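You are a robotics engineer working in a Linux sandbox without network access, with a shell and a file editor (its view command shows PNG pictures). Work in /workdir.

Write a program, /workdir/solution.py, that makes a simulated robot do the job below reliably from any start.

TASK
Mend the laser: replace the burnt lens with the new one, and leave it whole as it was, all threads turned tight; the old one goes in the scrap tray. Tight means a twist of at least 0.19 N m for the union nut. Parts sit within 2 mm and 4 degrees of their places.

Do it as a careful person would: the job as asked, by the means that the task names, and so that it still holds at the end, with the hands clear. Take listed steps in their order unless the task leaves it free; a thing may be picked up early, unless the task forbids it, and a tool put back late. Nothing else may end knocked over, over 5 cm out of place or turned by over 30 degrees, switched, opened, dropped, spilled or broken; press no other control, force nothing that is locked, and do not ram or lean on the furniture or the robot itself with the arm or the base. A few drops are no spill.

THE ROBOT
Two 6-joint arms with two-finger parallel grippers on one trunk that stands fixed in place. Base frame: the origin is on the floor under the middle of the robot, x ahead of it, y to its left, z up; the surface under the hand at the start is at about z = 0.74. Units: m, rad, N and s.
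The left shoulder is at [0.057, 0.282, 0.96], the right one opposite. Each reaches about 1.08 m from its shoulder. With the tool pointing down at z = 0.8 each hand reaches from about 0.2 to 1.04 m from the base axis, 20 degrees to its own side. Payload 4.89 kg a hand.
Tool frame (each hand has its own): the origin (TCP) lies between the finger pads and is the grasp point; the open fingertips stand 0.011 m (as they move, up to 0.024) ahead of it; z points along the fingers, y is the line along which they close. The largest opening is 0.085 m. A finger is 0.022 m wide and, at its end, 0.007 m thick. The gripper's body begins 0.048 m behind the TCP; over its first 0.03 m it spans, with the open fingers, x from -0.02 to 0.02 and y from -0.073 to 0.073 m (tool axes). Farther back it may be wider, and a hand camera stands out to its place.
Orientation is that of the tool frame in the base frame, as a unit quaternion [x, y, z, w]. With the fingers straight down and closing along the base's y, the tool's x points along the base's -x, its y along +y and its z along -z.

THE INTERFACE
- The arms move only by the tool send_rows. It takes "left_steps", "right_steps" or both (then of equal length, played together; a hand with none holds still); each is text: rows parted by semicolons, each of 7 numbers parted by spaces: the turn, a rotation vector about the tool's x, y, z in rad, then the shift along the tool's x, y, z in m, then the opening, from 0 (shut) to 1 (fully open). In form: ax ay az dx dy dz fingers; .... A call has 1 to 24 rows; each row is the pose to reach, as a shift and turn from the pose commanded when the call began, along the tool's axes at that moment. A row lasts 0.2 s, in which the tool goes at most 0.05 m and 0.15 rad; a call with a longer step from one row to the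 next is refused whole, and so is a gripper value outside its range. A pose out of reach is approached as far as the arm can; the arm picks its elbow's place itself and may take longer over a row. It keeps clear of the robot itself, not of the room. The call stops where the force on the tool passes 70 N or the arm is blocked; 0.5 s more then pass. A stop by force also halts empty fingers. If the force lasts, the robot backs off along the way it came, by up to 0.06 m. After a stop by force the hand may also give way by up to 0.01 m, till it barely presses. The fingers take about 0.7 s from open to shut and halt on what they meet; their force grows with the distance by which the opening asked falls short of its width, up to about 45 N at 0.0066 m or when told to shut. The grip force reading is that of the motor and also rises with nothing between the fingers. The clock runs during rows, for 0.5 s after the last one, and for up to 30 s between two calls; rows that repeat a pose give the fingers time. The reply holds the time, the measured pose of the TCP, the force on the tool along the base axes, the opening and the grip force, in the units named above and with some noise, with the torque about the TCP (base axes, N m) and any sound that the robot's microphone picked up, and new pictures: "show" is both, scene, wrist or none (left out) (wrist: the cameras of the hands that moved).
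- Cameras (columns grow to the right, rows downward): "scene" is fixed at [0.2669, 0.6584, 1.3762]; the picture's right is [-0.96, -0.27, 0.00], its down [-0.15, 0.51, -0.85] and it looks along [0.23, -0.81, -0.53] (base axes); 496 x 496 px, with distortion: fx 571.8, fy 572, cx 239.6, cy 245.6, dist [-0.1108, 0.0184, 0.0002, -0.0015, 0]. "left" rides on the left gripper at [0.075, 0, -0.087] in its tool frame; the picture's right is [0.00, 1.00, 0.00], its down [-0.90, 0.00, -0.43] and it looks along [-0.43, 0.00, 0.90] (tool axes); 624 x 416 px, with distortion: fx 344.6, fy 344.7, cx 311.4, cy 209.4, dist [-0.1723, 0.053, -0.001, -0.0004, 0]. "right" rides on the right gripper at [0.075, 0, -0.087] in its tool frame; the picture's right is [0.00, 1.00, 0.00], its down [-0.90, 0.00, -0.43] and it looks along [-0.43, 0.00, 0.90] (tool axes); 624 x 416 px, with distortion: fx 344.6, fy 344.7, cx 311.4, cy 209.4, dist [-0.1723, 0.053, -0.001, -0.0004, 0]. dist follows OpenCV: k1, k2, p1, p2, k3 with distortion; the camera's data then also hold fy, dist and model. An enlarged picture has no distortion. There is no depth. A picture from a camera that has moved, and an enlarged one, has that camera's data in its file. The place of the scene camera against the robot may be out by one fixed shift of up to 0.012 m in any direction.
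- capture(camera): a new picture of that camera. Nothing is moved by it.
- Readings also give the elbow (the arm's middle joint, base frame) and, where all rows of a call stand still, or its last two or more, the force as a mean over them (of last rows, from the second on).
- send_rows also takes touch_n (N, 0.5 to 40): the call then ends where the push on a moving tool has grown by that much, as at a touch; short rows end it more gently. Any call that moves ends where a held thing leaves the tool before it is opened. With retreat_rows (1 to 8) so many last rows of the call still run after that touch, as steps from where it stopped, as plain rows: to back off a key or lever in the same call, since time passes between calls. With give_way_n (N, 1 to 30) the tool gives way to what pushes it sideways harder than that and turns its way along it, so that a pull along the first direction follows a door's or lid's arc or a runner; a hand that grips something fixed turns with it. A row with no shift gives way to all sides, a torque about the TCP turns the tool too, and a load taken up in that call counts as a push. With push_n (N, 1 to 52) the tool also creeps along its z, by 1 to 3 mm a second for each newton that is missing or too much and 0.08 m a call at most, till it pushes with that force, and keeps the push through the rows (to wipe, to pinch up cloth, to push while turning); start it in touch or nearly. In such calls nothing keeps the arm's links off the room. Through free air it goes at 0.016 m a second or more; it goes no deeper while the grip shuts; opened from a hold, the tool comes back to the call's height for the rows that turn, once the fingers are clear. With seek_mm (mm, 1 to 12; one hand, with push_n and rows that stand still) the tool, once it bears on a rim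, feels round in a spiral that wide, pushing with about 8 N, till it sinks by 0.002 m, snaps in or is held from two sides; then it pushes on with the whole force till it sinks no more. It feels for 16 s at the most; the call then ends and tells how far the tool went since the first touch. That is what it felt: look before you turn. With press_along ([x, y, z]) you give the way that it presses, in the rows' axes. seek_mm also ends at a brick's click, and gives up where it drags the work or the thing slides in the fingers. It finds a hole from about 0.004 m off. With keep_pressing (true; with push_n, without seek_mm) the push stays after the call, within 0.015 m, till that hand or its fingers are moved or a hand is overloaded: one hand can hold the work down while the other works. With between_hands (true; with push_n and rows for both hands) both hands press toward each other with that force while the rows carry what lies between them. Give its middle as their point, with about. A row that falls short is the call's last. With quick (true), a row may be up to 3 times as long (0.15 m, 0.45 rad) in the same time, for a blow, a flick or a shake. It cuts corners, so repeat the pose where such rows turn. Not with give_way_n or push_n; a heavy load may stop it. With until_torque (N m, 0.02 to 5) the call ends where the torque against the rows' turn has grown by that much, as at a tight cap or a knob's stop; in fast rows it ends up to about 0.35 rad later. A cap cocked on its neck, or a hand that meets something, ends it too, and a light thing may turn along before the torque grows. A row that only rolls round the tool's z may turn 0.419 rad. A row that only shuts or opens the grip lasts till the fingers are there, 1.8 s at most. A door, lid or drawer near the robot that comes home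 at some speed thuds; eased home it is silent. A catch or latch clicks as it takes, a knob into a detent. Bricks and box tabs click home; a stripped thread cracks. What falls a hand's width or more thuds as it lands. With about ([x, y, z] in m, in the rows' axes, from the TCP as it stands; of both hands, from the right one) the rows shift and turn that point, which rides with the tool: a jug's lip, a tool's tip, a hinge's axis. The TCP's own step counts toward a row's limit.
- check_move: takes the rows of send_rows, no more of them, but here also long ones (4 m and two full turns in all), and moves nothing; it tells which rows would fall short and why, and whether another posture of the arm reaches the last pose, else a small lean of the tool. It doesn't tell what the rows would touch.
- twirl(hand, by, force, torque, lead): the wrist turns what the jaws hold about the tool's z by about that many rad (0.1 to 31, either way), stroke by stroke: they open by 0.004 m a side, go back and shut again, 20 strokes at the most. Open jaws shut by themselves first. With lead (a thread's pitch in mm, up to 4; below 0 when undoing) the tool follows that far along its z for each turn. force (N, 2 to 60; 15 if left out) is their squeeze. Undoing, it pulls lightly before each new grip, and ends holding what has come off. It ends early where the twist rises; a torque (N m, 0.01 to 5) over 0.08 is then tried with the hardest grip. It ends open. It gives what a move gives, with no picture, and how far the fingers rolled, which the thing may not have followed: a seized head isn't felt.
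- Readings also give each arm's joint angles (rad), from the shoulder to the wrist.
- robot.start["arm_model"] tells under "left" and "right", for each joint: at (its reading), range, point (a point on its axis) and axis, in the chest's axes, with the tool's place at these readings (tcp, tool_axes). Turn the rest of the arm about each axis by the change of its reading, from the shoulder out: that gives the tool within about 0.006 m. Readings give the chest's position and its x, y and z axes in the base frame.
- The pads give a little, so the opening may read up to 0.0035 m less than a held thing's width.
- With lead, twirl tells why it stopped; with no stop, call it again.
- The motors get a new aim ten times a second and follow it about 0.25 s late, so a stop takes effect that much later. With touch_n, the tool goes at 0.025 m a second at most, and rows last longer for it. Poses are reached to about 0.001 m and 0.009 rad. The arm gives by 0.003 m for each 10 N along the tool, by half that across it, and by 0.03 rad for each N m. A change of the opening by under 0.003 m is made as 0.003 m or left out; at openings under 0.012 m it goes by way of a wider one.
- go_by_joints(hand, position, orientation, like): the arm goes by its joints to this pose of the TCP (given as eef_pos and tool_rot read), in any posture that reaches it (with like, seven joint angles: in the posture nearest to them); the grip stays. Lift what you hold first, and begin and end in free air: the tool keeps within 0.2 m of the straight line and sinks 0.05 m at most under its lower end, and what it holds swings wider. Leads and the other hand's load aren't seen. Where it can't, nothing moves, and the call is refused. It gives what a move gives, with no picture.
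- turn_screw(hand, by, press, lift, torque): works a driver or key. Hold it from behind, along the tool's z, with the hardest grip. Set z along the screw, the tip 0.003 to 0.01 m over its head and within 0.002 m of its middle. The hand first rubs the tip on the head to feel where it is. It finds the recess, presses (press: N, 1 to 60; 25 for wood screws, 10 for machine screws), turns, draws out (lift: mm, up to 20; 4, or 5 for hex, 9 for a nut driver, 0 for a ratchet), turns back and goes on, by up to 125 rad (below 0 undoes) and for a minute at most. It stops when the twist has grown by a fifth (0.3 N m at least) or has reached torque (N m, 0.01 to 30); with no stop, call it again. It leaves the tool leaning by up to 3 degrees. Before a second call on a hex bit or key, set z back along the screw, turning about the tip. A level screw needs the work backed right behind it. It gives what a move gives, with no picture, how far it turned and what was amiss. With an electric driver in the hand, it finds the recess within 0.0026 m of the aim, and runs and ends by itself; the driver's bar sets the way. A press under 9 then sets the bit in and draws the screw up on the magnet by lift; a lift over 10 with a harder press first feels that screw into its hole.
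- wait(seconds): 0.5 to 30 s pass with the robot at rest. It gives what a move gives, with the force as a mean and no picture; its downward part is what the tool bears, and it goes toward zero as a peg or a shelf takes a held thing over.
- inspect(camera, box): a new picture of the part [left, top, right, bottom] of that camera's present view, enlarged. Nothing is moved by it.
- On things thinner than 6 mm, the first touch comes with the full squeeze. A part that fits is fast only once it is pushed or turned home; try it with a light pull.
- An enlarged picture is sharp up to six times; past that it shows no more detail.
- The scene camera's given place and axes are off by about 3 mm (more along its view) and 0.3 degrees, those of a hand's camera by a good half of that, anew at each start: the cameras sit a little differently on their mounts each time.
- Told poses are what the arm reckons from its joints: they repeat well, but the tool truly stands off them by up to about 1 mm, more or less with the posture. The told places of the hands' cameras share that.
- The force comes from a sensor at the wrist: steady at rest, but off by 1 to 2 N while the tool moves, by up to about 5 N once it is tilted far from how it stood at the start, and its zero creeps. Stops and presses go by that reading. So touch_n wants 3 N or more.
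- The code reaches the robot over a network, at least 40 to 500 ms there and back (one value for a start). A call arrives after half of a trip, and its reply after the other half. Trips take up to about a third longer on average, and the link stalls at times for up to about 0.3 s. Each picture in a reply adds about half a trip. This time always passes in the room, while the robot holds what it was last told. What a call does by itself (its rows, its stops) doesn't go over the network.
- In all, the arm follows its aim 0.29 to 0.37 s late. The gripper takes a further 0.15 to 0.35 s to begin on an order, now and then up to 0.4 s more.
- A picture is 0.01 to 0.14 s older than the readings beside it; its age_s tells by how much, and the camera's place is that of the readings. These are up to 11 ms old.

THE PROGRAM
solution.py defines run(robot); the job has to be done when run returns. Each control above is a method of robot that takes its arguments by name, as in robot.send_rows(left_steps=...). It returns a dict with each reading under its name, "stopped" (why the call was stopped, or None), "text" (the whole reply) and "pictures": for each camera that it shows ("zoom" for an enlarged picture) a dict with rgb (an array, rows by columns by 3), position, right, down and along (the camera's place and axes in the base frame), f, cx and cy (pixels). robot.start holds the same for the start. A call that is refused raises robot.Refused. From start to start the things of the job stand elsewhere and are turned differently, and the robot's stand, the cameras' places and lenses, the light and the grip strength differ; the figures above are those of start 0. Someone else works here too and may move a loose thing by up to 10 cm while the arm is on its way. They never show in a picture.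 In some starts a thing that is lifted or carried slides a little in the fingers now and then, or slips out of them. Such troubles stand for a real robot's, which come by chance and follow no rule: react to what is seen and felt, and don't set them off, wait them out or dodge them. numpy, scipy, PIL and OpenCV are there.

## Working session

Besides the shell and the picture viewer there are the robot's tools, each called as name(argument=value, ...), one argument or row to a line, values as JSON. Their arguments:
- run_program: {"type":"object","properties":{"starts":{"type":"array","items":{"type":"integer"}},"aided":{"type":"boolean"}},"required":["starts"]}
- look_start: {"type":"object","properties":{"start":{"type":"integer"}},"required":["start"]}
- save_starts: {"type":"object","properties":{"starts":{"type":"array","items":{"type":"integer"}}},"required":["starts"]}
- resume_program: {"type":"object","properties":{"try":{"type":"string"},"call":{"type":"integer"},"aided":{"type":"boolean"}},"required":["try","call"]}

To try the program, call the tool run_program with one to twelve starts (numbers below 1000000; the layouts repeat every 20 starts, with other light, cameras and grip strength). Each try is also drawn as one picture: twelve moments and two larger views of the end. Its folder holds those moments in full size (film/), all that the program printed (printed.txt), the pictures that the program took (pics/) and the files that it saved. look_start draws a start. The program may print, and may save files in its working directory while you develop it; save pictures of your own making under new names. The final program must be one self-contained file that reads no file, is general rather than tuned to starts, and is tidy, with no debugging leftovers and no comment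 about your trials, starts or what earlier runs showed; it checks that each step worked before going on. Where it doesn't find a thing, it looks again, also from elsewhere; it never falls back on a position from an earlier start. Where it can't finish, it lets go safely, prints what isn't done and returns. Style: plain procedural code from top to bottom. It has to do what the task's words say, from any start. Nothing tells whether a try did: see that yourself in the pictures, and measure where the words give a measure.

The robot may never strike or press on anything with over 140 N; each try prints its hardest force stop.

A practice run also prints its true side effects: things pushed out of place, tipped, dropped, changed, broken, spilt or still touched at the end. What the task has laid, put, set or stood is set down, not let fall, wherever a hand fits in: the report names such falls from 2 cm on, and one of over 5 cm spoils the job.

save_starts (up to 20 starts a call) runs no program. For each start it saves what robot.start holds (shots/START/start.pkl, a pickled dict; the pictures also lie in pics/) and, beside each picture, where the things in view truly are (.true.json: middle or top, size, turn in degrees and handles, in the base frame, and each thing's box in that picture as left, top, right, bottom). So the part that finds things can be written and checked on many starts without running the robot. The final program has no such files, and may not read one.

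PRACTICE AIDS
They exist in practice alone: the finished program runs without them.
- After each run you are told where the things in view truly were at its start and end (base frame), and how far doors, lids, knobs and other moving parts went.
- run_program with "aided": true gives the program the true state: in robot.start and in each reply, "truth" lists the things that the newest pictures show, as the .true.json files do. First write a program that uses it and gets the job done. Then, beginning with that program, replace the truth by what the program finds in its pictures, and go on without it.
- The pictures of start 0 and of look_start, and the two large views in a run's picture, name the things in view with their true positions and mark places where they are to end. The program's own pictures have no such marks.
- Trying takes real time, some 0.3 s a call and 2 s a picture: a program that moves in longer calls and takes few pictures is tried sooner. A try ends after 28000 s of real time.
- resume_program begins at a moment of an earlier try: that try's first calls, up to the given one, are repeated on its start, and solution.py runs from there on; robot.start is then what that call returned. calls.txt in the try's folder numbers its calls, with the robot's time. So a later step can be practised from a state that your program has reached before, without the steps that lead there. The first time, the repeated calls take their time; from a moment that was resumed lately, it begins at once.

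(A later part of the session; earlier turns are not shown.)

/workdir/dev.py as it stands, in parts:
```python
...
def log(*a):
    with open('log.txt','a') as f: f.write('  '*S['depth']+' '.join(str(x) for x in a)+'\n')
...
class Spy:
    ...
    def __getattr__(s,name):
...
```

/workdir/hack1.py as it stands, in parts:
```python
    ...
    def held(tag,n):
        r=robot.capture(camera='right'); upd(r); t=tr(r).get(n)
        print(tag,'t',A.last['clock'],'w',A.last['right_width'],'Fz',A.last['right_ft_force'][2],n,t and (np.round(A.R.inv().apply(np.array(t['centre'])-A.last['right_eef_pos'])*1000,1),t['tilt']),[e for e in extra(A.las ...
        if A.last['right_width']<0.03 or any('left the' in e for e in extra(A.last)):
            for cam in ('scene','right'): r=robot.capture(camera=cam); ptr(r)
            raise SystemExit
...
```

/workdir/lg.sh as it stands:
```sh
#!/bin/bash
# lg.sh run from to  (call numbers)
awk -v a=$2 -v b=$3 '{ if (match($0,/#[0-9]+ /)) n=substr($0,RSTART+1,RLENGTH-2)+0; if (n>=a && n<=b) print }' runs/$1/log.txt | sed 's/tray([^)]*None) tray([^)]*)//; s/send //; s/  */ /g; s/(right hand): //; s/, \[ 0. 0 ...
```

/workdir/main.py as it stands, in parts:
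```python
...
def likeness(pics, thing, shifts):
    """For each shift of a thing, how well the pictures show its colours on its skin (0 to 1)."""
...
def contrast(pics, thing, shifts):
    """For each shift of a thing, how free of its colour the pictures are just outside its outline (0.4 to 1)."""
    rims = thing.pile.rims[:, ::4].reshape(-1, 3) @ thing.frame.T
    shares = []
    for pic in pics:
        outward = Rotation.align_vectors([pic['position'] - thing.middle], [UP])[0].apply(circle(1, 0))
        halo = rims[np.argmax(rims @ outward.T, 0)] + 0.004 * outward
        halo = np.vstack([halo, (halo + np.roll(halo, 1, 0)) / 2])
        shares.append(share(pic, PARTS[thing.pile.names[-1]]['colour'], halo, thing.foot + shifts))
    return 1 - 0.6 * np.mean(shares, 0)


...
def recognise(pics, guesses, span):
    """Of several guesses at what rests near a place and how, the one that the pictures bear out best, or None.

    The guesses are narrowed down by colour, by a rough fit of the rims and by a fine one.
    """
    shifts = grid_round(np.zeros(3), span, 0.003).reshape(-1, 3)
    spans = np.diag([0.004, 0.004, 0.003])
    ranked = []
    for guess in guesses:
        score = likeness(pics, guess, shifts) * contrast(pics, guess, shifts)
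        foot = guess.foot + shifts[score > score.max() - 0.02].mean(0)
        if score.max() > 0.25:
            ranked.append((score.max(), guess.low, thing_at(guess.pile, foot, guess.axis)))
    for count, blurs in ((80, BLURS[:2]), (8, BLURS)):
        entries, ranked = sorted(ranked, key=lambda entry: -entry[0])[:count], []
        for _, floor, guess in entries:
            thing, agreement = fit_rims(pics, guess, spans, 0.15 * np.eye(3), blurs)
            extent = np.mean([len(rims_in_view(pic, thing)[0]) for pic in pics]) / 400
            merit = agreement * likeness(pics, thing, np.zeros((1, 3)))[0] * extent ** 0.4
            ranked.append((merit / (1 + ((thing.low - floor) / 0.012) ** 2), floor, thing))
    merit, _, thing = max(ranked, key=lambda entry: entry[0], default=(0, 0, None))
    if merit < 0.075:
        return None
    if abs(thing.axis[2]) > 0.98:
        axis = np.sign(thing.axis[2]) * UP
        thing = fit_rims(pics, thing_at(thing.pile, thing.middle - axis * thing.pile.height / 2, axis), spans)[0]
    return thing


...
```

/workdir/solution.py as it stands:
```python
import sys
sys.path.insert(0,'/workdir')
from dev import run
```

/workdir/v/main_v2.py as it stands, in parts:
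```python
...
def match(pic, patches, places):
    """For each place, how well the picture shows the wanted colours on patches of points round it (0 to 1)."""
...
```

```bash
cd /workdir && python3 - <<'EOF'
s=open('main.py').read()
s=s.replace("    return 1 - 0.6 * np.mean(shares, 0)\n","    return np.maximum(1 - 1.5 * np.mean(shares, 0), 0.6)\n").replace("outside its outline (0.4 to 1)","outside its outline (0.6 to 1)")
s=s.replace("        if score.max() > 0.25:","        if score.max() > 0.3:")
s=s.replace("            merit = agreement * likeness(pics, thing, np.zeros((1, 3)))[0] * extent ** 0.4\n","            merit = agreement * extent ** 0.4 * likeness(pics, thing, still)[0] * contrast(pics, thing, still)[0]\n")
s=s.replace("    spans = np.diag([0.004, 0.004, 0.003])\n","    spans, still = np.diag([0.004, 0.004, 0.003]), np.zeros((1, 3))\n")
open('main.py','w').write(s)
EOF
python3 t1.py | cut -c1-150
```

```text
1000 [('s', 180, 12), ('p', 180, 0)] => sp t174 z-4 m0.207 | s t175 z8 m0.162 | s t13 z8 m0.102
1000 [('i', 121, -13), ('o', 121, -16)] => io t121 z-3 m0.148 | i t124 z3 m0.120 | i t110 z-1 m0.072
1001 [('s', 0, 0), ('p', 0, 10), ('i', 0, 22), ('o', 0, 32)] => spio t1 z1 m0.171 | pio t0 z11 m0.096 | o t146 z8 m0.064
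1002 [('s', 0, 0)] => s t3 z-1 m0.185 | s t175 z-4 m0.117 | i t3 z-1 m0.047
1002 [('p', 180, 0)] => p t176 z-1 m0.153 | p t9 z-1 m0.107 | s t88 z-2 m0.102
1002 [('i', 89, -6), ('o', 117, -15)] => i t89 z-1 m0.112 | s t89 z-4 m0.102 | s t92 z-3 m0.089
1002 [('i', 89, -6), ('o', 117, -15)] => o t118 z-1 m0.098 | i t90 z-3 m0.068 | io t76 z-3 m0.033
1003 [('s', 180, 12), ('p', 180, 0)] => sp t171 z-4 m0.208 | s t174 z8 m0.143 | s t21 z6 m0.112
1003 [('i', 125, -22)] => i t123 z-3 m0.124 | s t97 z-2 m0.055 | i t97 z-2 m0.051
1003 [('o', 122, -18)] => o t121 z-3 m0.133 | pio t5 z-1 m0.040 | o t126 z-0 m0.039
1004 [('s', 0, 0), ('p', 0, 10), ('i', 0, 22), ('o', 0, 32)] => spio t1 z-1 m0.187 | pio t1 z9 m0.121 | o t147 z6 m0.069
1005 [('s', 0, 0), ('p', 0, 10), ('i', 0, 22), ('o', 0, 32)] => spio t1 z-2 m0.167 | pio t1 z8 m0.115 | o t148 z6 m0.065
1006 [('s', 0, 0), ('p', 0, 10)] => sp t3 z-3 m0.159 | p t175 z5 m0.119 | p t1 z8 m0.112
1006 [('i', 102, -10)] => i t100 z-1 m0.143 | o t122 z-2 m0.138 | s t99 z-1 m0.129
1006 [('o', 121, -16)] => o t122 z-1 m0.152 | s t98 z-2 m0.073 | o t93 z3 m0.072
1008 [('s', 0, 0), ('p', 0, 10)] => sp t2 z0 m0.164 | p t179 z8 m0.097 | p t1 z11 m0.086
1008 [('i', 121, -13), ('o', 121, -16)] => io t119 z-1 m0.179 | i t120 z3 m0.077 | s t119 z4 m0.067
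1009 [('s', 0, 0), ('p', 0, 10), ('i', 0, 22), ('o', 0, 32)] => spio t2 z0 m0.174 | pio t2 z10 m0.103 | o t150 z2 m0.067
```

```bash
cd /workdir && cat > drop.py <<'EOF'
"""development only: lets go of a carried part once, to practise the recovery. start = 1000*(phase+1) + anything"""
import sys,os,numpy as np
sys.path.insert(0,'/workdir')
import dev
PH=[('nut',0),('seal ring',0),('burnt lens',0),('new lens',1),('seal ring',1),('nut',1)]
def patch(spy):
    M=dev.M; start=int(os.getcwd().split('start')[-1].split('_')[0]); rng=np.random.default_rng(start)
    if not 1000<=start<7000: return
    name,late=PH[start//1000-1]; st=dict(late=0,done=False,k=int(rng.integers(0,2))+(1 if late else 0))
    po=M.put_on
    def put_on(job,names): st['late']=1; return po(job,names)
    M.put_on=put_on
    orig=spy.__getattr__('send_rows')
    def send_rows(**kw):
        job=dev.S.get('job')
        if job and job.held and not st['done'] and job.held.pile.names[0]==name and st['late']==late and 'touch_n' not in kw:
            rows=[r.split() for r in kw['right_steps'].split(';')]
            if np.linalg.norm(np.array(rows[-1][3:6],float))>0.012:
                st['k']-=1
                if st['k']<0:
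                    st['done']=True; j=int(rng.integers(0,len(rows))); rows=rows[:j+2]; rows+=[list(rows[-1]) for _ in range(9)]
                    for i in range(j,j+5): rows[i][6]='%.4f'%min((job.width+0.005)/0.085,1)
                    dev.log('INJECT',name,late,'row',j); kw['right_steps']=';'.join(' '.join(r) for r in rows[:24])
                    r=orig(**kw); r['stopped']='injected'; return r
        return orig(**kw)
    spy.send_rows=send_rows
def run(robot): dev.run(robot,patch)
EOF
sed -i 's/from dev import/from drop import/' solution.py
cat > ev.sh <<'EOF'
#!/bin/bash
# ev.sh run [from to]: main events
awk -v a=${2:-0} -v b=${3:-9999} '{ if (match($0,/#[0-9]+ /)) n=substr($0,RSTART+1,RLENGTH-2)+0; if (n>=a && n<=b && $0 ~ />> (take_off|put_on|scrap|screw_on|locate |recover|take |set_down|seat_on|withdraw)|recognise|!!|INJECT|choose_grip|heard|seat_on_head|set_down False|passed|blocked|out of reach/) print n, $0 }' runs/$1/log.txt | sed 's/  */ /g; s/ cpu[0-9.]*//; s/#[0-9]* t.* w / w /' | cut -c1-${4:-140}
EOF
chmod +x ev.sh
```

```text
(no output)
```

run_program(
  starts=[1020,2021,3022,4023,5024,6025],
  aided=true,
)

```text
start 1020: the program ran to its end; ended at 698 s after 411 calls; force stops 0; side effects: none; picture: runs/022_start1020/film.png
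truly, at the start (base frame, m): new lens middle [0.573, 0.05, 0.748], turned 166.0 degrees; outer cone middle [0.48, 0.065, 0.876], turned -90.0 degrees; union nut middle [0.48, 0.065, 0.839], turned -90.0 degrees; scrap tray top [0.536, -0.076, 0.744], turned 117.0 degrees; black sample mount middle [0.5, -0.2, 0.75], turned -90.0 degrees; scrap tray middle [0.536, -0.076, 0.752], turned -63.0 degrees; sample box left back ear middle [0.549, -0.289, 0.741], turned to 0.0 degrees (shut 90.0, open 0.0); green sample mount middle [0.39, -0.2, 0.75], turned -90.0 degrees; sample box left side middle [0.453, -0.289, 0.741], turned to 0.0 degrees (shut 90.0, open 0.0); head leaflet middle [0.73, 0.038, 0.873], turned -89.0 degrees; sample box left lid wing middle [0.643, -0.298, 0.741], turned to 0.0 degrees (shut 90.0, open 0.0); nozzle tip middle [0.405, 0.312, 0.756], turned 90.0 degrees; blue tray middle [0.555, 0.408, 0.757], turned -90.0 degrees; nozzle tip middle [0.405, 0.362, 0.756], turned 90.0 degrees; sample box back wall middle [0.55, -0.4, 0.741], turned to -0.0 degrees (shut 90.0, open 0.0); nozzle tip middle [0.355, 0.312, 0.756], turned 90.0 degrees
truly, at the end (base frame, m): new lens middle [0.48, 0.065, 0.823], turned 148.0 degrees; seal ring middle [0.479, 0.064, 0.834], turned -124.0 degrees; powder ring middle [0.479, 0.064, 0.845], turned -124.0 degrees; inner cone middle [0.479, 0.064, 0.867], turned -124.0 degrees; outer cone middle [0.479, 0.064, 0.876], turned -124.0 degrees; union nut middle [0.178, -0.045, 0.074], turned 174.0 degrees; burnt lens middle [0.536, -0.079, 0.752], turned -142.0 degrees; scrap tray top [0.536, -0.076, 0.744], turned 117.0 degrees; head leaflet middle [0.883, 0.08, 0.873], turned -81.0 degrees; scrap tray middle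 [0.536, -0.076, 0.752], turned -63.0 degrees; nozzle tip middle [0.405, 0.362, 0.756], turned 90.0 degrees; blue tray middle [0.555, 0.408, 0.757], turned -90.0 degrees; nozzle tip middle [0.355, 0.362, 0.756], turned 90.0 degrees; nozzle tip middle [0.405, 0.312, 0.756], turned 90.0 degrees; black sample mount middle [0.5, -0.2, 0.75], turned -90.0 degrees; nozzle tip middle [0.305, 0.362, 0.756], turned 90.0 degrees
truly, parts that move: sample box left back ear turns from 90 (shut) to 0 (open) degrees: 0 at the start, 0 to 0 on the way, 0 at the end; sample box left side turns from 90 (shut) to 0 (open) degrees: 0 at the start, 0 to 0 on the way, 0 at the end; sample box left lid wing turns from 90 (shut) to 0 (open) degrees: 0 at the start, 0 to 0 on the way, 0 at the end; sample box back wall turns from 90 (shut) to 0 (open) degrees: -0 at the start, -0 to -0 on the way, -0 at the end; sample box left front ear turns from 90 (shut) to 0 (open) degrees: 0 at the start, 0 to 0 on the way, 0 at the end; sample box lid turns from 90 (shut) to 0 (open) degrees: 0 at the start, 0 to 0 on the way, 0 at the end; sample box lid flap turns from 90 (shut) to 0 (open) degrees: 0 at the start, 0 to 0 on the way, 0 at the end; sample box front wall turns from 90 (shut) to 0 (open) degrees: -0 at the start, -0 to -0 on the way, -0 at the end
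Not finished: the nut was not found

start 2021: the program ran to its end; ended at 567 s after 297 calls; force stops 0; side effects: none; picture: runs/022_start2021/film.png
truly, at the start (base frame, m): new lens middle [0.489, 0.155, 0.748], turned 68.0 degrees; outer cone middle [0.53, 0.015, 0.876], turned -90.0 degrees; union nut middle [0.53, 0.015, 0.839], turned -90.0 degrees; scrap tray top [0.599, -0.12, 0.744], turned 104.0 degrees; blue tray middle [0.605, 0.358, 0.757], turned -90.0 degrees; nozzle tip middle [0.455, 0.312, 0.756], turned 90.0 degrees; nozzle tip middle [0.455, 0.262, 0.756], turned 90.0 degrees; nozzle tip middle [0.405, 0.312, 0.756], turned 90.0 degrees; nozzle tip middle [0.405, 0.262, 0.756], turned 90.0 degrees; black sample mount middle [0.55, -0.25, 0.75], turned -90.0 degrees; scrap tray middle [0.599, -0.12, 0.752], turned -76.0 degrees; nozzle tip middle [0.355, 0.312, 0.756], turned 90.0 degrees; nozzle tip middle [0.355, 0.262, 0.756], turned 90.0 degrees; green sample mount middle [0.44, -0.25, 0.75], turned -90.0 degrees; sample box left side middle [0.503, -0.339, 0.741], turned to 0.0 degrees (shut 90.0, open 0.0); sample box left back ear middle [0.599, -0.339, 0.741], turned to 0.0 degrees (shut 90.0, open 0.0)
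truly, at the end (base frame, m): new lens middle [0.53, 0.015, 0.823], turned 68.0 degrees; inner cone middle [0.53, 0.014, 0.867], turned -70.0 degrees; outer cone middle [0.53, 0.014, 0.876], turned -70.0 degrees; union nut middle [0.53, 0.015, 0.839], turned 82.0 degrees; burnt lens middle [0.598, -0.123, 0.752], turned -108.0 degrees; scrap tray top [0.599, -0.12, 0.744], turned 104.0 degrees; scrap tray middle [0.599, -0.12, 0.752], turned -76.0 degrees; head leaflet middle [0.815, 0.005, 0.873], turned -100.0 degrees; nozzle tip middle [0.455, 0.262, 0.756], turned 90.0 degrees; black sample mount middle [0.55, -0.25, 0.75], turned -90.0 degrees; nozzle tip middle [0.405, 0.262, 0.756], turned 90.0 degrees; green sample mount middle [0.44, -0.25, 0.75], turned -90.0 degrees; nozzle tip middle [0.455, 0.312, 0.756], turned 90.0 degrees; nozzle tip middle [0.405, 0.312, 0.756], turned 90.0 degrees; nozzle tip middle [0.355, 0.262, 0.756], turned 90.0 degrees; nozzle tip middle [0.355, 0.312, 0.756], turned 90.0 degrees
truly, parts that move: sample box left side turns from 90 (shut) to 0 (open) degrees: 0 at the start, 0 to 0 on the way, 0 at the end; sample box left back ear turns from 90 (shut) to 0 (open) degrees: 0 at the start, 0 to 0 on the way, 0 at the end; sample box left lid wing turns from 90 (shut) to 0 (open) degrees: 0 at the start, 0 to 0 on the way, 0 at the end; sample box left front ear turns from 90 (shut) to 0 (open) degrees: 0 at the start, 0 to 0 on the way, 0 at the end; sample box back wall turns from 90 (shut) to 0 (open) degrees: -0 at the start, -0 to -0 on the way, -0 at the end; sample box lid turns from 90 (shut) to 0 (open) degrees: 0 at the start, 0 to 0 on the way, 0 at the end; sample box lid flap turns from 90 (shut) to 0 (open)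 degrees: 0 at the start, 0 to 0 on the way, 0 at the end
Done: the new lens is in, the nut is tight (0.48 N m) and the burnt lens is in the scrap tray.

start 3022: the program ran to its end; ended at 511 s after 254 calls; force stops 0; side effects: hd burnt was dropped, not set down; picture: runs/022_start3022/film.png
truly, at the start (base frame, m): new lens middle [0.418, 0.096, 0.748], turned -71.0 degrees; outer cone middle [0.43, -0.035, 0.876], turned -90.0 degrees; union nut middle [0.43, -0.035, 0.839], turned -90.0 degrees; scrap tray top [0.5, -0.183, 0.744], turned 65.0 degrees; head leaflet middle [0.723, -0.049, 0.873], turned -96.0 degrees; scrap tray middle [0.5, -0.183, 0.752], turned -115.0 degrees; black sample mount middle [0.45, -0.3, 0.75], turned -90.0 degrees; sample box left lid wing middle [0.593, -0.398, 0.741], turned to 0.0 degrees (shut 90.0, open 0.0); sample box left back ear middle [0.499, -0.389, 0.741], turned to 0.0 degrees (shut 90.0, open 0.0); blue tray middle [0.505, 0.308, 0.757], turned -90.0 degrees; nozzle tip middle [0.355, 0.212, 0.756], turned 90.0 degrees; sample box left side middle [0.403, -0.389, 0.741], turned to 0.0 degrees (shut 90.0, open 0.0)
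truly, at the end (base frame, m): new lens middle [0.418, 0.096, 0.748], turned -71.0 degrees; seal ring middle [0.555, -0.03, 0.747], turned -77.0 degrees; powder ring middle [0.555, -0.03, 0.758], turned -76.0 degrees; inner cone middle [0.555, -0.03, 0.78], turned -76.0 degrees; outer cone middle [0.555, -0.03, 0.789], turned -75.0 degrees; union nut middle [0.315, -0.031, 0.775], turned 101.0 degrees; burnt lens middle [0.453, -0.139, 0.748], turned 66.0 degrees; scrap tray top [0.518, -0.199, 0.744], turned 55.0 degrees; scrap tray middle [0.518, -0.199, 0.752], turned -125.0 degrees; black sample mount middle [0.45, -0.3, 0.75], turned -90.0 degrees; green sample mount middle [0.34, -0.3, 0.75], turned -90.0 degrees; head leaflet middle [0.723, -0.049, 0.873], turned -96.0 degrees; sample box left back ear middle [0.499, -0.389, 0.741], turned to 0.0 degrees (shut 90.0, open 0.0); sample box left side middle [0.403, -0.389, 0.741], turned to 0.0 degrees (shut 90.0, open 0.0); sample box left front ear middle [0.306, -0.389, 0.741], turned to 0.0 degrees (shut 90.0, open 0.0); sample box left lid wing middle [0.593, -0.398, 0.741], turned to 0.0 degrees (shut 90.0, open 0.0)
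truly, parts that move: sample box left lid wing turns from 90 (shut) to 0 (open) degrees: 0 at the start, 0 to 0 on the way, 0 at the end; sample box left back ear turns from 90 (shut) to 0 (open) degrees: 0 at the start, 0 to 0 on the way, 0 at the end; sample box left side turns from 90 (shut) to 0 (open) degrees: 0 at the start, 0 to 0 on the way, 0 at the end; sample box left front ear turns from 90 (shut) to 0 (open) degrees: 0 at the start, 0 to 0 on the way, 0 at the end; sample box back wall turns from 90 (shut) to 0 (open) degrees: -0 at the start, -0 to -0 on the way, -0 at the end; sample box lid turns from 90 (shut) to 0 (open) degrees: 0 at the start, 0 to 0 on the way, 0 at the end; sample box lid flap turns from 90 (shut) to 0 (open) degrees: 0 at the start, 0 to 0 on the way, 0 at the end
Not finished: the burnt lens could not be brought to the scrap tray

start 4023: the program ran to its end; ended at 659 s after 328 calls; force stops 0; side effects: none; picture: runs/022_start4023/film.png
truly, at the start (base frame, m): new lens middle [0.638, 0.118, 0.748], turned 112.0 degrees; outer cone middle [0.53, 0.065, 0.876], turned -90.0 degrees; union nut middle [0.53, 0.065, 0.839], turned -90.0 degrees; scrap tray top [0.637, -0.054, 0.744], turned 107.0 degrees; nozzle tip middle [0.455, 0.362, 0.756], turned 90.0 degrees; nozzle tip middle [0.455, 0.312, 0.756], turned 90.0 degrees; blue tray middle [0.605, 0.408, 0.757], turned -90.0 degrees; nozzle tip middle [0.405, 0.362, 0.756], turned 90.0 degrees; nozzle tip middle [0.405, 0.312, 0.756], turned 90.0 degrees; nozzle tip middle [0.355, 0.362, 0.756], turned 90.0 degrees; nozzle tip middle [0.355, 0.312, 0.756], turned 90.0 degrees; black sample mount middle [0.55, -0.2, 0.75], turned -90.0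 degrees; green sample mount middle [0.44, -0.2, 0.75], turned -90.0 degrees; sample box left side middle [0.503, -0.289, 0.741], turned to 0.0 degrees (shut 90.0, open 0.0); sample box left back ear middle [0.599, -0.289, 0.741], turned to 0.0 degrees (shut 90.0, open 0.0); sample box left front ear middle [0.406, -0.289, 0.741], turned to 0.0 degrees (shut 90.0, open 0.0)
truly, at the end (base frame, m): new lens middle [0.531, 0.065, 0.823], turned 114.0 degrees; inner cone middle [0.531, 0.065, 0.867], turned -90.0 degrees; outer cone middle [0.531, 0.065, 0.876], turned -90.0 degrees; union nut middle [0.53, 0.065, 0.839], turned 88.0 degrees; burnt lens middle [0.637, -0.055, 0.752], turned -116.0 degrees; scrap tray top [0.637, -0.054, 0.744], turned 107.0 degrees; scrap tray middle [0.637, -0.054, 0.752], turned -73.0 degrees; head leaflet middle [0.844, 0.093, 0.873], turned -94.0 degrees; nozzle tip middle [0.455, 0.312, 0.756], turned 90.0 degrees; nozzle tip middle [0.455, 0.362, 0.756], turned 90.0 degrees; black sample mount middle [0.55, -0.2, 0.75], turned -90.0 degrees; nozzle tip middle [0.405, 0.362, 0.756], turned 90.0 degrees; nozzle tip middle [0.405, 0.312, 0.756], turned 90.0 degrees; nozzle tip middle [0.355, 0.362, 0.756], turned 90.0 degrees; green sample mount middle [0.44, -0.2, 0.75], turned -90.0 degrees; blue tray middle [0.605, 0.408, 0.757], turned -90.0 degrees
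truly, parts that move: sample box left side turns from 90 (shut) to 0 (open) degrees: 0 at the start, 0 to 0 on the way, 0 at the end; sample box left back ear turns from 90 (shut) to 0 (open) degrees: 0 at the start, 0 to 0 on the way, 0 at the end; sample box left front ear turns from 90 (shut) to 0 (open) degrees: 0 at the start, 0 to 0 on the way, 0 at the end; sample box left lid wing turns from 90 (shut) to 0 (open) degrees: 0 at the start, 0 to 0 on the way, 0 at the end; sample box lid turns from 90 (shut) to 0 (open) degrees: 0 at the start, 0 to 0 on the way, 0 at the end; sample box back wall turns from 90 (shut) to 0 (open) degrees: -0 at the start, -0 to -0 on the way, -0 at the end; sample box lid flap turns from 90 (shut) to 0 (open) degrees: 0 at the start, 0 to 0 on the way, 0 at the end
Done: the new lens is in, the nut is tight (0.41 N m) and the burnt lens is in the scrap tray.

start 5024: the program ran to its end; ended at 607 s after 370 calls; force stops 0; side effects: none; picture: runs/022_start5024/film.png
truly, at the start (base frame, m): new lens middle [0.414, 0.016, 0.748], turned 164.0 degrees; outer cone middle [0.48, -0.085, 0.876], turned -90.0 degrees; union nut middle [0.48, -0.085, 0.839], turned -90.0 degrees; scrap tray top [0.612, -0.166, 0.744], turned 62.0 degrees; sample box left lid wing middle [0.643, -0.448, 0.741], turned to 0.0 degrees (shut 90.0, open 0.0); black sample mount middle [0.5, -0.35, 0.75], turned -90.0 degrees; sample box left back ear middle [0.549, -0.439, 0.741], turned to 0.0 degrees (shut 90.0, open 0.0); nozzle tip middle [0.405, 0.162, 0.756], turned 90.0 degrees; blue tray middle [0.555, 0.258, 0.757], turned -90.0 degrees; nozzle tip middle [0.405, 0.212, 0.756], turned 90.0 degrees; scrap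 tray middle [0.612, -0.166, 0.752], turned -118.0 degrees; sample box left side middle [0.453, -0.439, 0.741], turned to 0.0 degrees (shut 90.0, open 0.0); head leaflet middle [0.804, -0.106, 0.873], turned -92.0 degrees; sample box lid middle [0.641, -0.55, 0.741], turned to 0.0 degrees (shut 90.0, open 0.0); nozzle tip middle [0.355, 0.162, 0.756], turned 90.0 degrees; box leaflet middle [0.869, -0.55, 0.873], turned -90.0 degrees
truly, at the end (base frame, m): new lens middle [0.48, -0.085, 0.823], turned 169.0 degrees; inner cone middle [0.48, -0.084, 0.867], turned -123.0 degrees; outer cone middle [0.48, -0.084, 0.876], turned -125.0 degrees; union nut middle [0.48, -0.085, 0.839], turned 121.0 degrees; burnt lens middle [0.611, -0.166, 0.752], turned -81.0 degrees; scrap tray top [0.611, -0.166, 0.744], turned 62.0 degrees; scrap tray middle [0.611, -0.166, 0.752], turned -118.0 degrees; head leaflet middle [0.804, -0.106, 0.873], turned -92.0 degrees; nozzle tip middle [0.405, 0.162, 0.756], turned 90.0 degrees; black sample mount middle [0.5, -0.35, 0.75], turned -90.0 degrees; nozzle tip middle [0.355, 0.162, 0.756], turned 90.0 degrees; green sample mount middle [0.39, -0.35, 0.75], turned -90.0 degrees; nozzle tip middle [0.305, 0.162, 0.756], turned 90.0 degrees; nozzle tip middle [0.405, 0.212, 0.756], turned 90.0 degrees; nozzle tip middle [0.355, 0.212, 0.756], turned 90.0 degrees; nozzle tip middle [0.305, 0.212, 0.756], turned 90.0 degrees
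truly, parts that move: sample box left lid wing turns from 90 (shut) to 0 (open) degrees: 0 at the start, 0 to 0 on the way, 0 at the end; sample box left back ear turns from 90 (shut) to 0 (open) degrees: 0 at the start, 0 to 0 on the way, 0 at the end; sample box left side turns from 90 (shut) to 0 (open) degrees: 0 at the start, 0 to 0 on the way, 0 at the end; sample box lid turns from 90 (shut) to 0 (open) degrees: 0 at the start, 0 to 0 on the way, 0 at the end; sample box back wall turns from 90 (shut) to 0 (open) degrees: -0 at the start, -0 to -0 on the way, -0 at the end; sample box lid flap turns from 90 (shut) to 0 (open) degrees: 0 at the start, 0 to 0 on the way, 0 at the end; sample box left front ear turns from 90 (shut) to 0 (open) degrees: 0 at the start, 0 to 0 on the way, 0 at the end
Done: the new lens is in, the nut is tight (0.44 N m) and the burnt lens is in the scrap tray.

start 6025: the program ran to its end; ended at 614 s after 364 calls; force stops 0; side effects: none; picture: runs/022_start6025/film.png
truly, at the start (base frame, m): new lens middle [0.342, -0.055, 0.748], turned -134.0 degrees; inner cone middle [0.43, 0.065, 0.867], turned -90.0 degrees; outer cone middle [0.43, 0.065, 0.876], turned -90.0 degrees; union nut middle [0.43, 0.065, 0.839], turned -90.0 degrees; scrap tray top [0.502, -0.073, 0.744], turned 81.0 degrees; head leaflet middle [0.704, 0.057, 0.873], turned -98.0 degrees; nozzle tip middle [0.355, 0.312, 0.756], turned 90.0 degrees; sample box left lid wing middle [0.593, -0.298, 0.741], turned to 0.0 degrees (shut 90.0, open 0.0); sample box left back ear middle [0.499, -0.289, 0.741], turned to 0.0 degrees (shut 90.0, open 0.0); blue tray middle [0.505, 0.408, 0.757], turned -90.0 degrees; black sample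 mount middle [0.45, -0.2, 0.75], turned -90.0 degrees; nozzle tip middle [0.355, 0.362, 0.756], turned 90.0 degrees; nozzle tip middle [0.305, 0.312, 0.756], turned 90.0 degrees; sample box lid middle [0.591, -0.4, 0.741], turned to 0.0 degrees (shut 90.0, open 0.0); box leaflet middle [0.819, -0.4, 0.873], turned -90.0 degrees; sample box back wall middle [0.5, -0.4, 0.741], turned to -0.0 degrees (shut 90.0, open 0.0)
truly, at the end (base frame, m): inner cone middle [0.43, 0.065, 0.867], turned -88.0 degrees; outer cone middle [0.43, 0.065, 0.876], turned -89.0 degrees; union nut middle [0.43, 0.065, 0.839], turned 91.0 degrees; burnt lens middle [0.501, -0.074, 0.752], turned -81.0 degrees; scrap tray top [0.502, -0.073, 0.744], turned 81.0 degrees; scrap tray middle [0.502, -0.073, 0.752], turned -99.0 degrees; head leaflet middle [0.704, 0.057, 0.873], turned -98.0 degrees; nozzle tip middle [0.355, 0.312, 0.756], turned 90.0 degrees; blue tray middle [0.505, 0.408, 0.757], turned -90.0 degrees; black sample mount middle [0.45, -0.2, 0.75], turned -90.0 degrees; nozzle tip middle [0.305, 0.312, 0.756], turned 90.0 degrees; nozzle tip middle [0.355, 0.362, 0.756], turned 90.0 degrees; green sample mount middle [0.34, -0.2, 0.75], turned -90.0 degrees; nozzle tip middle [0.255, 0.312, 0.756], turned 90.0 degrees; nozzle tip middle [0.305, 0.362, 0.756], turned 90.0 degrees
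truly, parts that move: sample box left lid wing turns from 90 (shut) to 0 (open) degrees: 0 at the start, 0 to 0 on the way, 0 at the end; sample box left back ear turns from 90 (shut) to 0 (open) degrees: 0 at the start, 0 to 0 on the way, 0 at the end; sample box lid turns from 90 (shut) to 0 (open) degrees: 0 at the start, 0 to 0 on the way, 0 at the end; sample box back wall turns from 90 (shut) to 0 (open) degrees: -0 at the start, -0 to -0 on the way, -0 at the end; sample box left side turns from 90 (shut) to 0 (open) degrees: 0 at the start, 0 to 0 on the way, 0 at the end; sample box left front ear turns from 90 (shut) to 0 (open) degrees: 0 at the start, 0 to 0 on the way, 0 at the end; sample box front wall turns from 90 (shut) to 0 (open) degrees: -0 at the start, -0 to -0 on the way, -0 at the end; sample box wall top turns from 90 (shut) to 0 (open) degrees: 0 at the start, 0 to 0 on the way, 0 at the end
Done: the new lens is in, the nut is tight (0.42 N m) and the burnt lens is in the scrap tray.
```

```bash
cd /workdir && echo == 1020; ./ev.sh 022_start1020 0 110; grep -A12 INJECT runs/022_start1020/log.txt | grep TRUTH | cut -c1-200; echo == 3022; ./ev.sh 022_start3022 130 300
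```

```text
== 1020
6 << recognise n1 <nut+outer foot [481.1 65. 801.3] tilt 0 hd 0> merit 0.214 pic2
22 >> locate (new lens)
32 << recognise n18 <new foot [573.1 49.4 739.4] tilt 0 hd 0> merit 0.187 pic10
38 >> take_off (nut)
77 >> set_down [366.1 70. 739.4] 1.941 -0.004
77 INJECT nut 0 row 2
78  w 0.0 g 19.3 heard: thud, thud
78 !! set_down Slipped 
78 !! park Slipped 
78 >> recover 
87 << recognise n1 None merit 0.000 pic16
87 >> take_off (seal ring, powder ring, inner cone, outer cone)
87 >> take <seal+powder+inner+outer foot [480. 64.9 826.4] tilt 0 hd 0>
87 << choose_grip (1.500, 0.000, 0.044)
96 >> set_down [366.1 70. 739.4] 0.899 0.001
      TRUTH nut(178, -45, 34, 90)
== 3022
130 INJECT burnt lens 0 row 2
131 !! locate_tray Slipped 
131 >> recover 
141 << recognise n1 None merit 0.000 pic26
141 >> locate (burnt lens)
151 << recognise n18 <burnt foot [ 452.5 -138.9 757. ] tilt 180 hd 0> merit 0.180 pic29
151 >> take <burnt foot [ 452.5 -138.9 757. ] tilt 180 hd 0>
151 << choose_grip (-1.800, -0.750, 0.044)
158 !! reach_for Slipped 
158 !! take Slipped 
158 >> recover 
168 << recognise n1 None merit 0.000 pic33
168 >> locate (burnt lens)
176 << recognise n18 <burnt foot [ 452.3 -139. 756.1] tilt 180 hd 0> merit 0.180 pic35
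176 >> take <burnt foot [ 452.3 -139. 756.1] tilt 180 hd 0>
176 << choose_grip (-1.800, -0.750, 0.044)
183 !! reach_for Slipped 
183 !! take Slipped 
183 >> recover 
193 << recognise n1 None merit 0.000 pic39
193 >> locate (burnt lens)
201 << recognise n18 <burnt foot [ 452.5 -139.1 756.1] tilt 180 hd 0> merit 0.182 pic41
201 >> take <burnt foot [ 452.5 -139.1 756.1] tilt 180 hd 0>
201 << choose_grip (-1.800, -0.750, 0.044)
208 !! reach_for Slipped 
208 !! take Slipped 
208 >> recover 
218 << recognise n1 None merit 0.000 pic45
218 >> locate (burnt lens)
226 << recognise n18 <burnt foot [ 452.8 -138.5 756.8] tilt 180 hd 0> merit 0.162 pic47
226 >> take <burnt foot [ 452.8 -138.5 756.8] tilt 180 hd 0>
226 << choose_grip (-1.801, -0.750, 0.044)
234 !! reach_for Slipped 
234 !! take Slipped 
234 >> recover 
244 << recognise n1 None merit 0.000 pic51
244 >> locate (burnt lens)
252 << recognise n18 <burnt foot [ 452.6 -139.2 756.7] tilt 180 hd 0> merit 0.185 pic53
252 !! scrap_burnt_lens Stuck the burnt lens could not be brought to the scrap tray
252 >> withdraw 
```

View /workdir/runs/022_start3022/film.png

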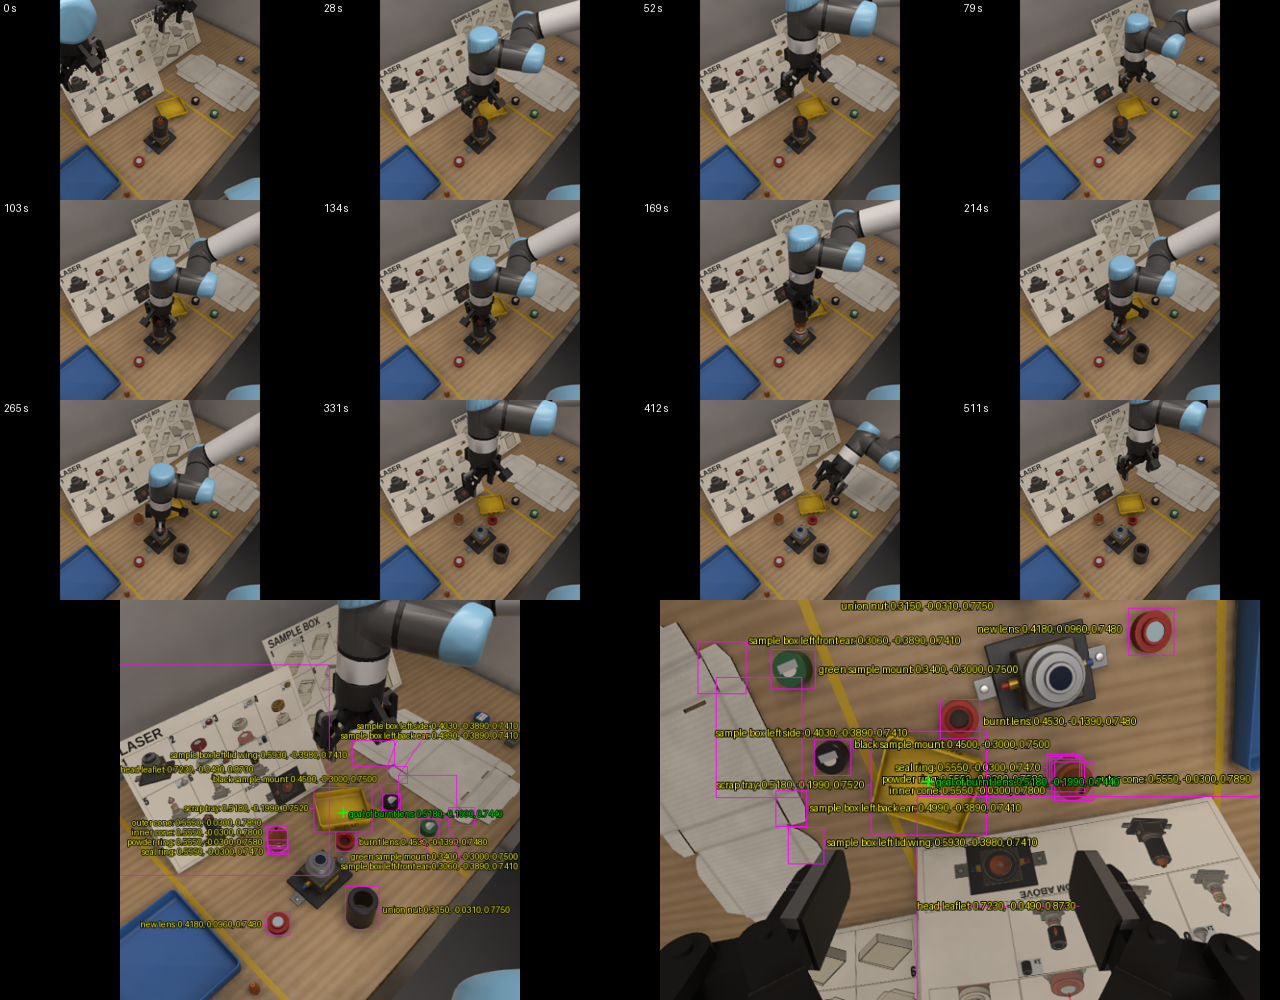

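```bash
cd /workdir && ./lg.sh 022_start3022 151 159; ./lg.sh 022_start1020 76 80
```

```text
 << recognise n18 <burnt foot [ 452.5 -138.9 757. ] tilt 180 hd 0> merit 0.180 pic29
 << locate <burnt foot [ 452.5 -138.9 757. ] tilt 180 hd 0>
 >> take <burnt foot [ 452.5 -138.9 757. ] tilt 180 hd 0>
 << choose_grip (-1.800, -0.750, 0.044)
 >> reach_for <burnt foot [ 452.5 -138.9 757. ] tilt 180 hd 0> -1.800 -0.750 0.044
 #152 t311.6 n2 p [ 450.4 -140.2 860.2] F [0.5, -0.2, -0.2] Tz 0.0 w 0.0621 g 0.0 
 #153 t313.1 n2 p [ 450.1 -140.7 930.2] F [0.0, -0.6, -0.5] Tz 0.0 w 0.0621 g 0.1 
 #154 t315.5 n6 p [ 446.1 -167.4 929.9] F [0.1, -0.3, 0.1] Tz 0.05 w 0.0621 g 0.0 
 #155 t317.4 n4 p [ 446. -167.1 788.6] F [-0.1, -0.4, 0.3] Tz 0.02 w 0.0621 g 0.1 
 << fit_rims (<burnt foot [ 452.5 -139.7 757. ] tilt 180 hd 0>, 0.204)
 #157 t319.7 n1 p [ 446.9 -165.2 786.9] F [-0.5, -0.4, -0.1] Tz -0.01 w 0.0621 g 0.0 
 #158 t321.2 {'touch_n': 5} n6 p [ 447. -164.1 785.7] F [-0.1, 0.2, 1.3] Tz 0.04 w 0.0621 g 0.0 stopped in row 3 TOUCH
 TRUTH tray(515, -200, 740, 0)
 !! reach_for Slipped 
 !! take Slipped 
 >> recover 
 #159 t323.2 n2 p [ 447. -164.2 785.7] F [-0.2, -0.1, 0.3] Tz 0.0 w 0.066 g 0.2 
 TRUTH tray(515, -201, 740, 0)
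 #76 t149.9 n12 p [479.7 64.5 963. ] F [0.0, -0.1, -2.3] Tz -0.01 w 0.0568 g 23.7 
 TRUTH nut(480, 64, 905, 0)
 TRUTH seal(480, 65, 827, 0) powder(480, 65, 837, 0) burnt(480, 65, 815, 0)
 << fit_rims (<nut foot [480.7 64.2 904.4] tilt 0 hd -133>, 0.290)
 << fit_rims (<nut foot [480.7 63.9 904.4] tilt 0 hd -173>, 0.292)
 << look_at_load True foot [ 0.3 -0. 58.6] tilt -0.2
 >> park 
 << parking_pose ([366.1 70. 739.4], 1.941)
 >> set_down [366.1 70. 739.4] 1.941 -0.004
 INJECT nut 0 row 2
 #78 t155.2 n13 p [388.8 68.4 963.1] F [0.4, 0.0, -0.2] Tz 0.02 w 0.0 g 19.3 heard: thud, thud
 TRUTH nut(178, -45, 34, 90)
 !! set_down Slipped 
 !! park Slipped 
 >> recover 
 #79 t156.9 n2 p [388.7 68.4 963.1] F [0.6, -0.1, 0.0] Tz 0.01 w 0.0041 g 0.2 
 #80 t159.1 n2 p [388.8 68.4 963.1] F [0.7, 0.2, 0.0] Tz 0.02 w 0.0707 g 0.0 
```

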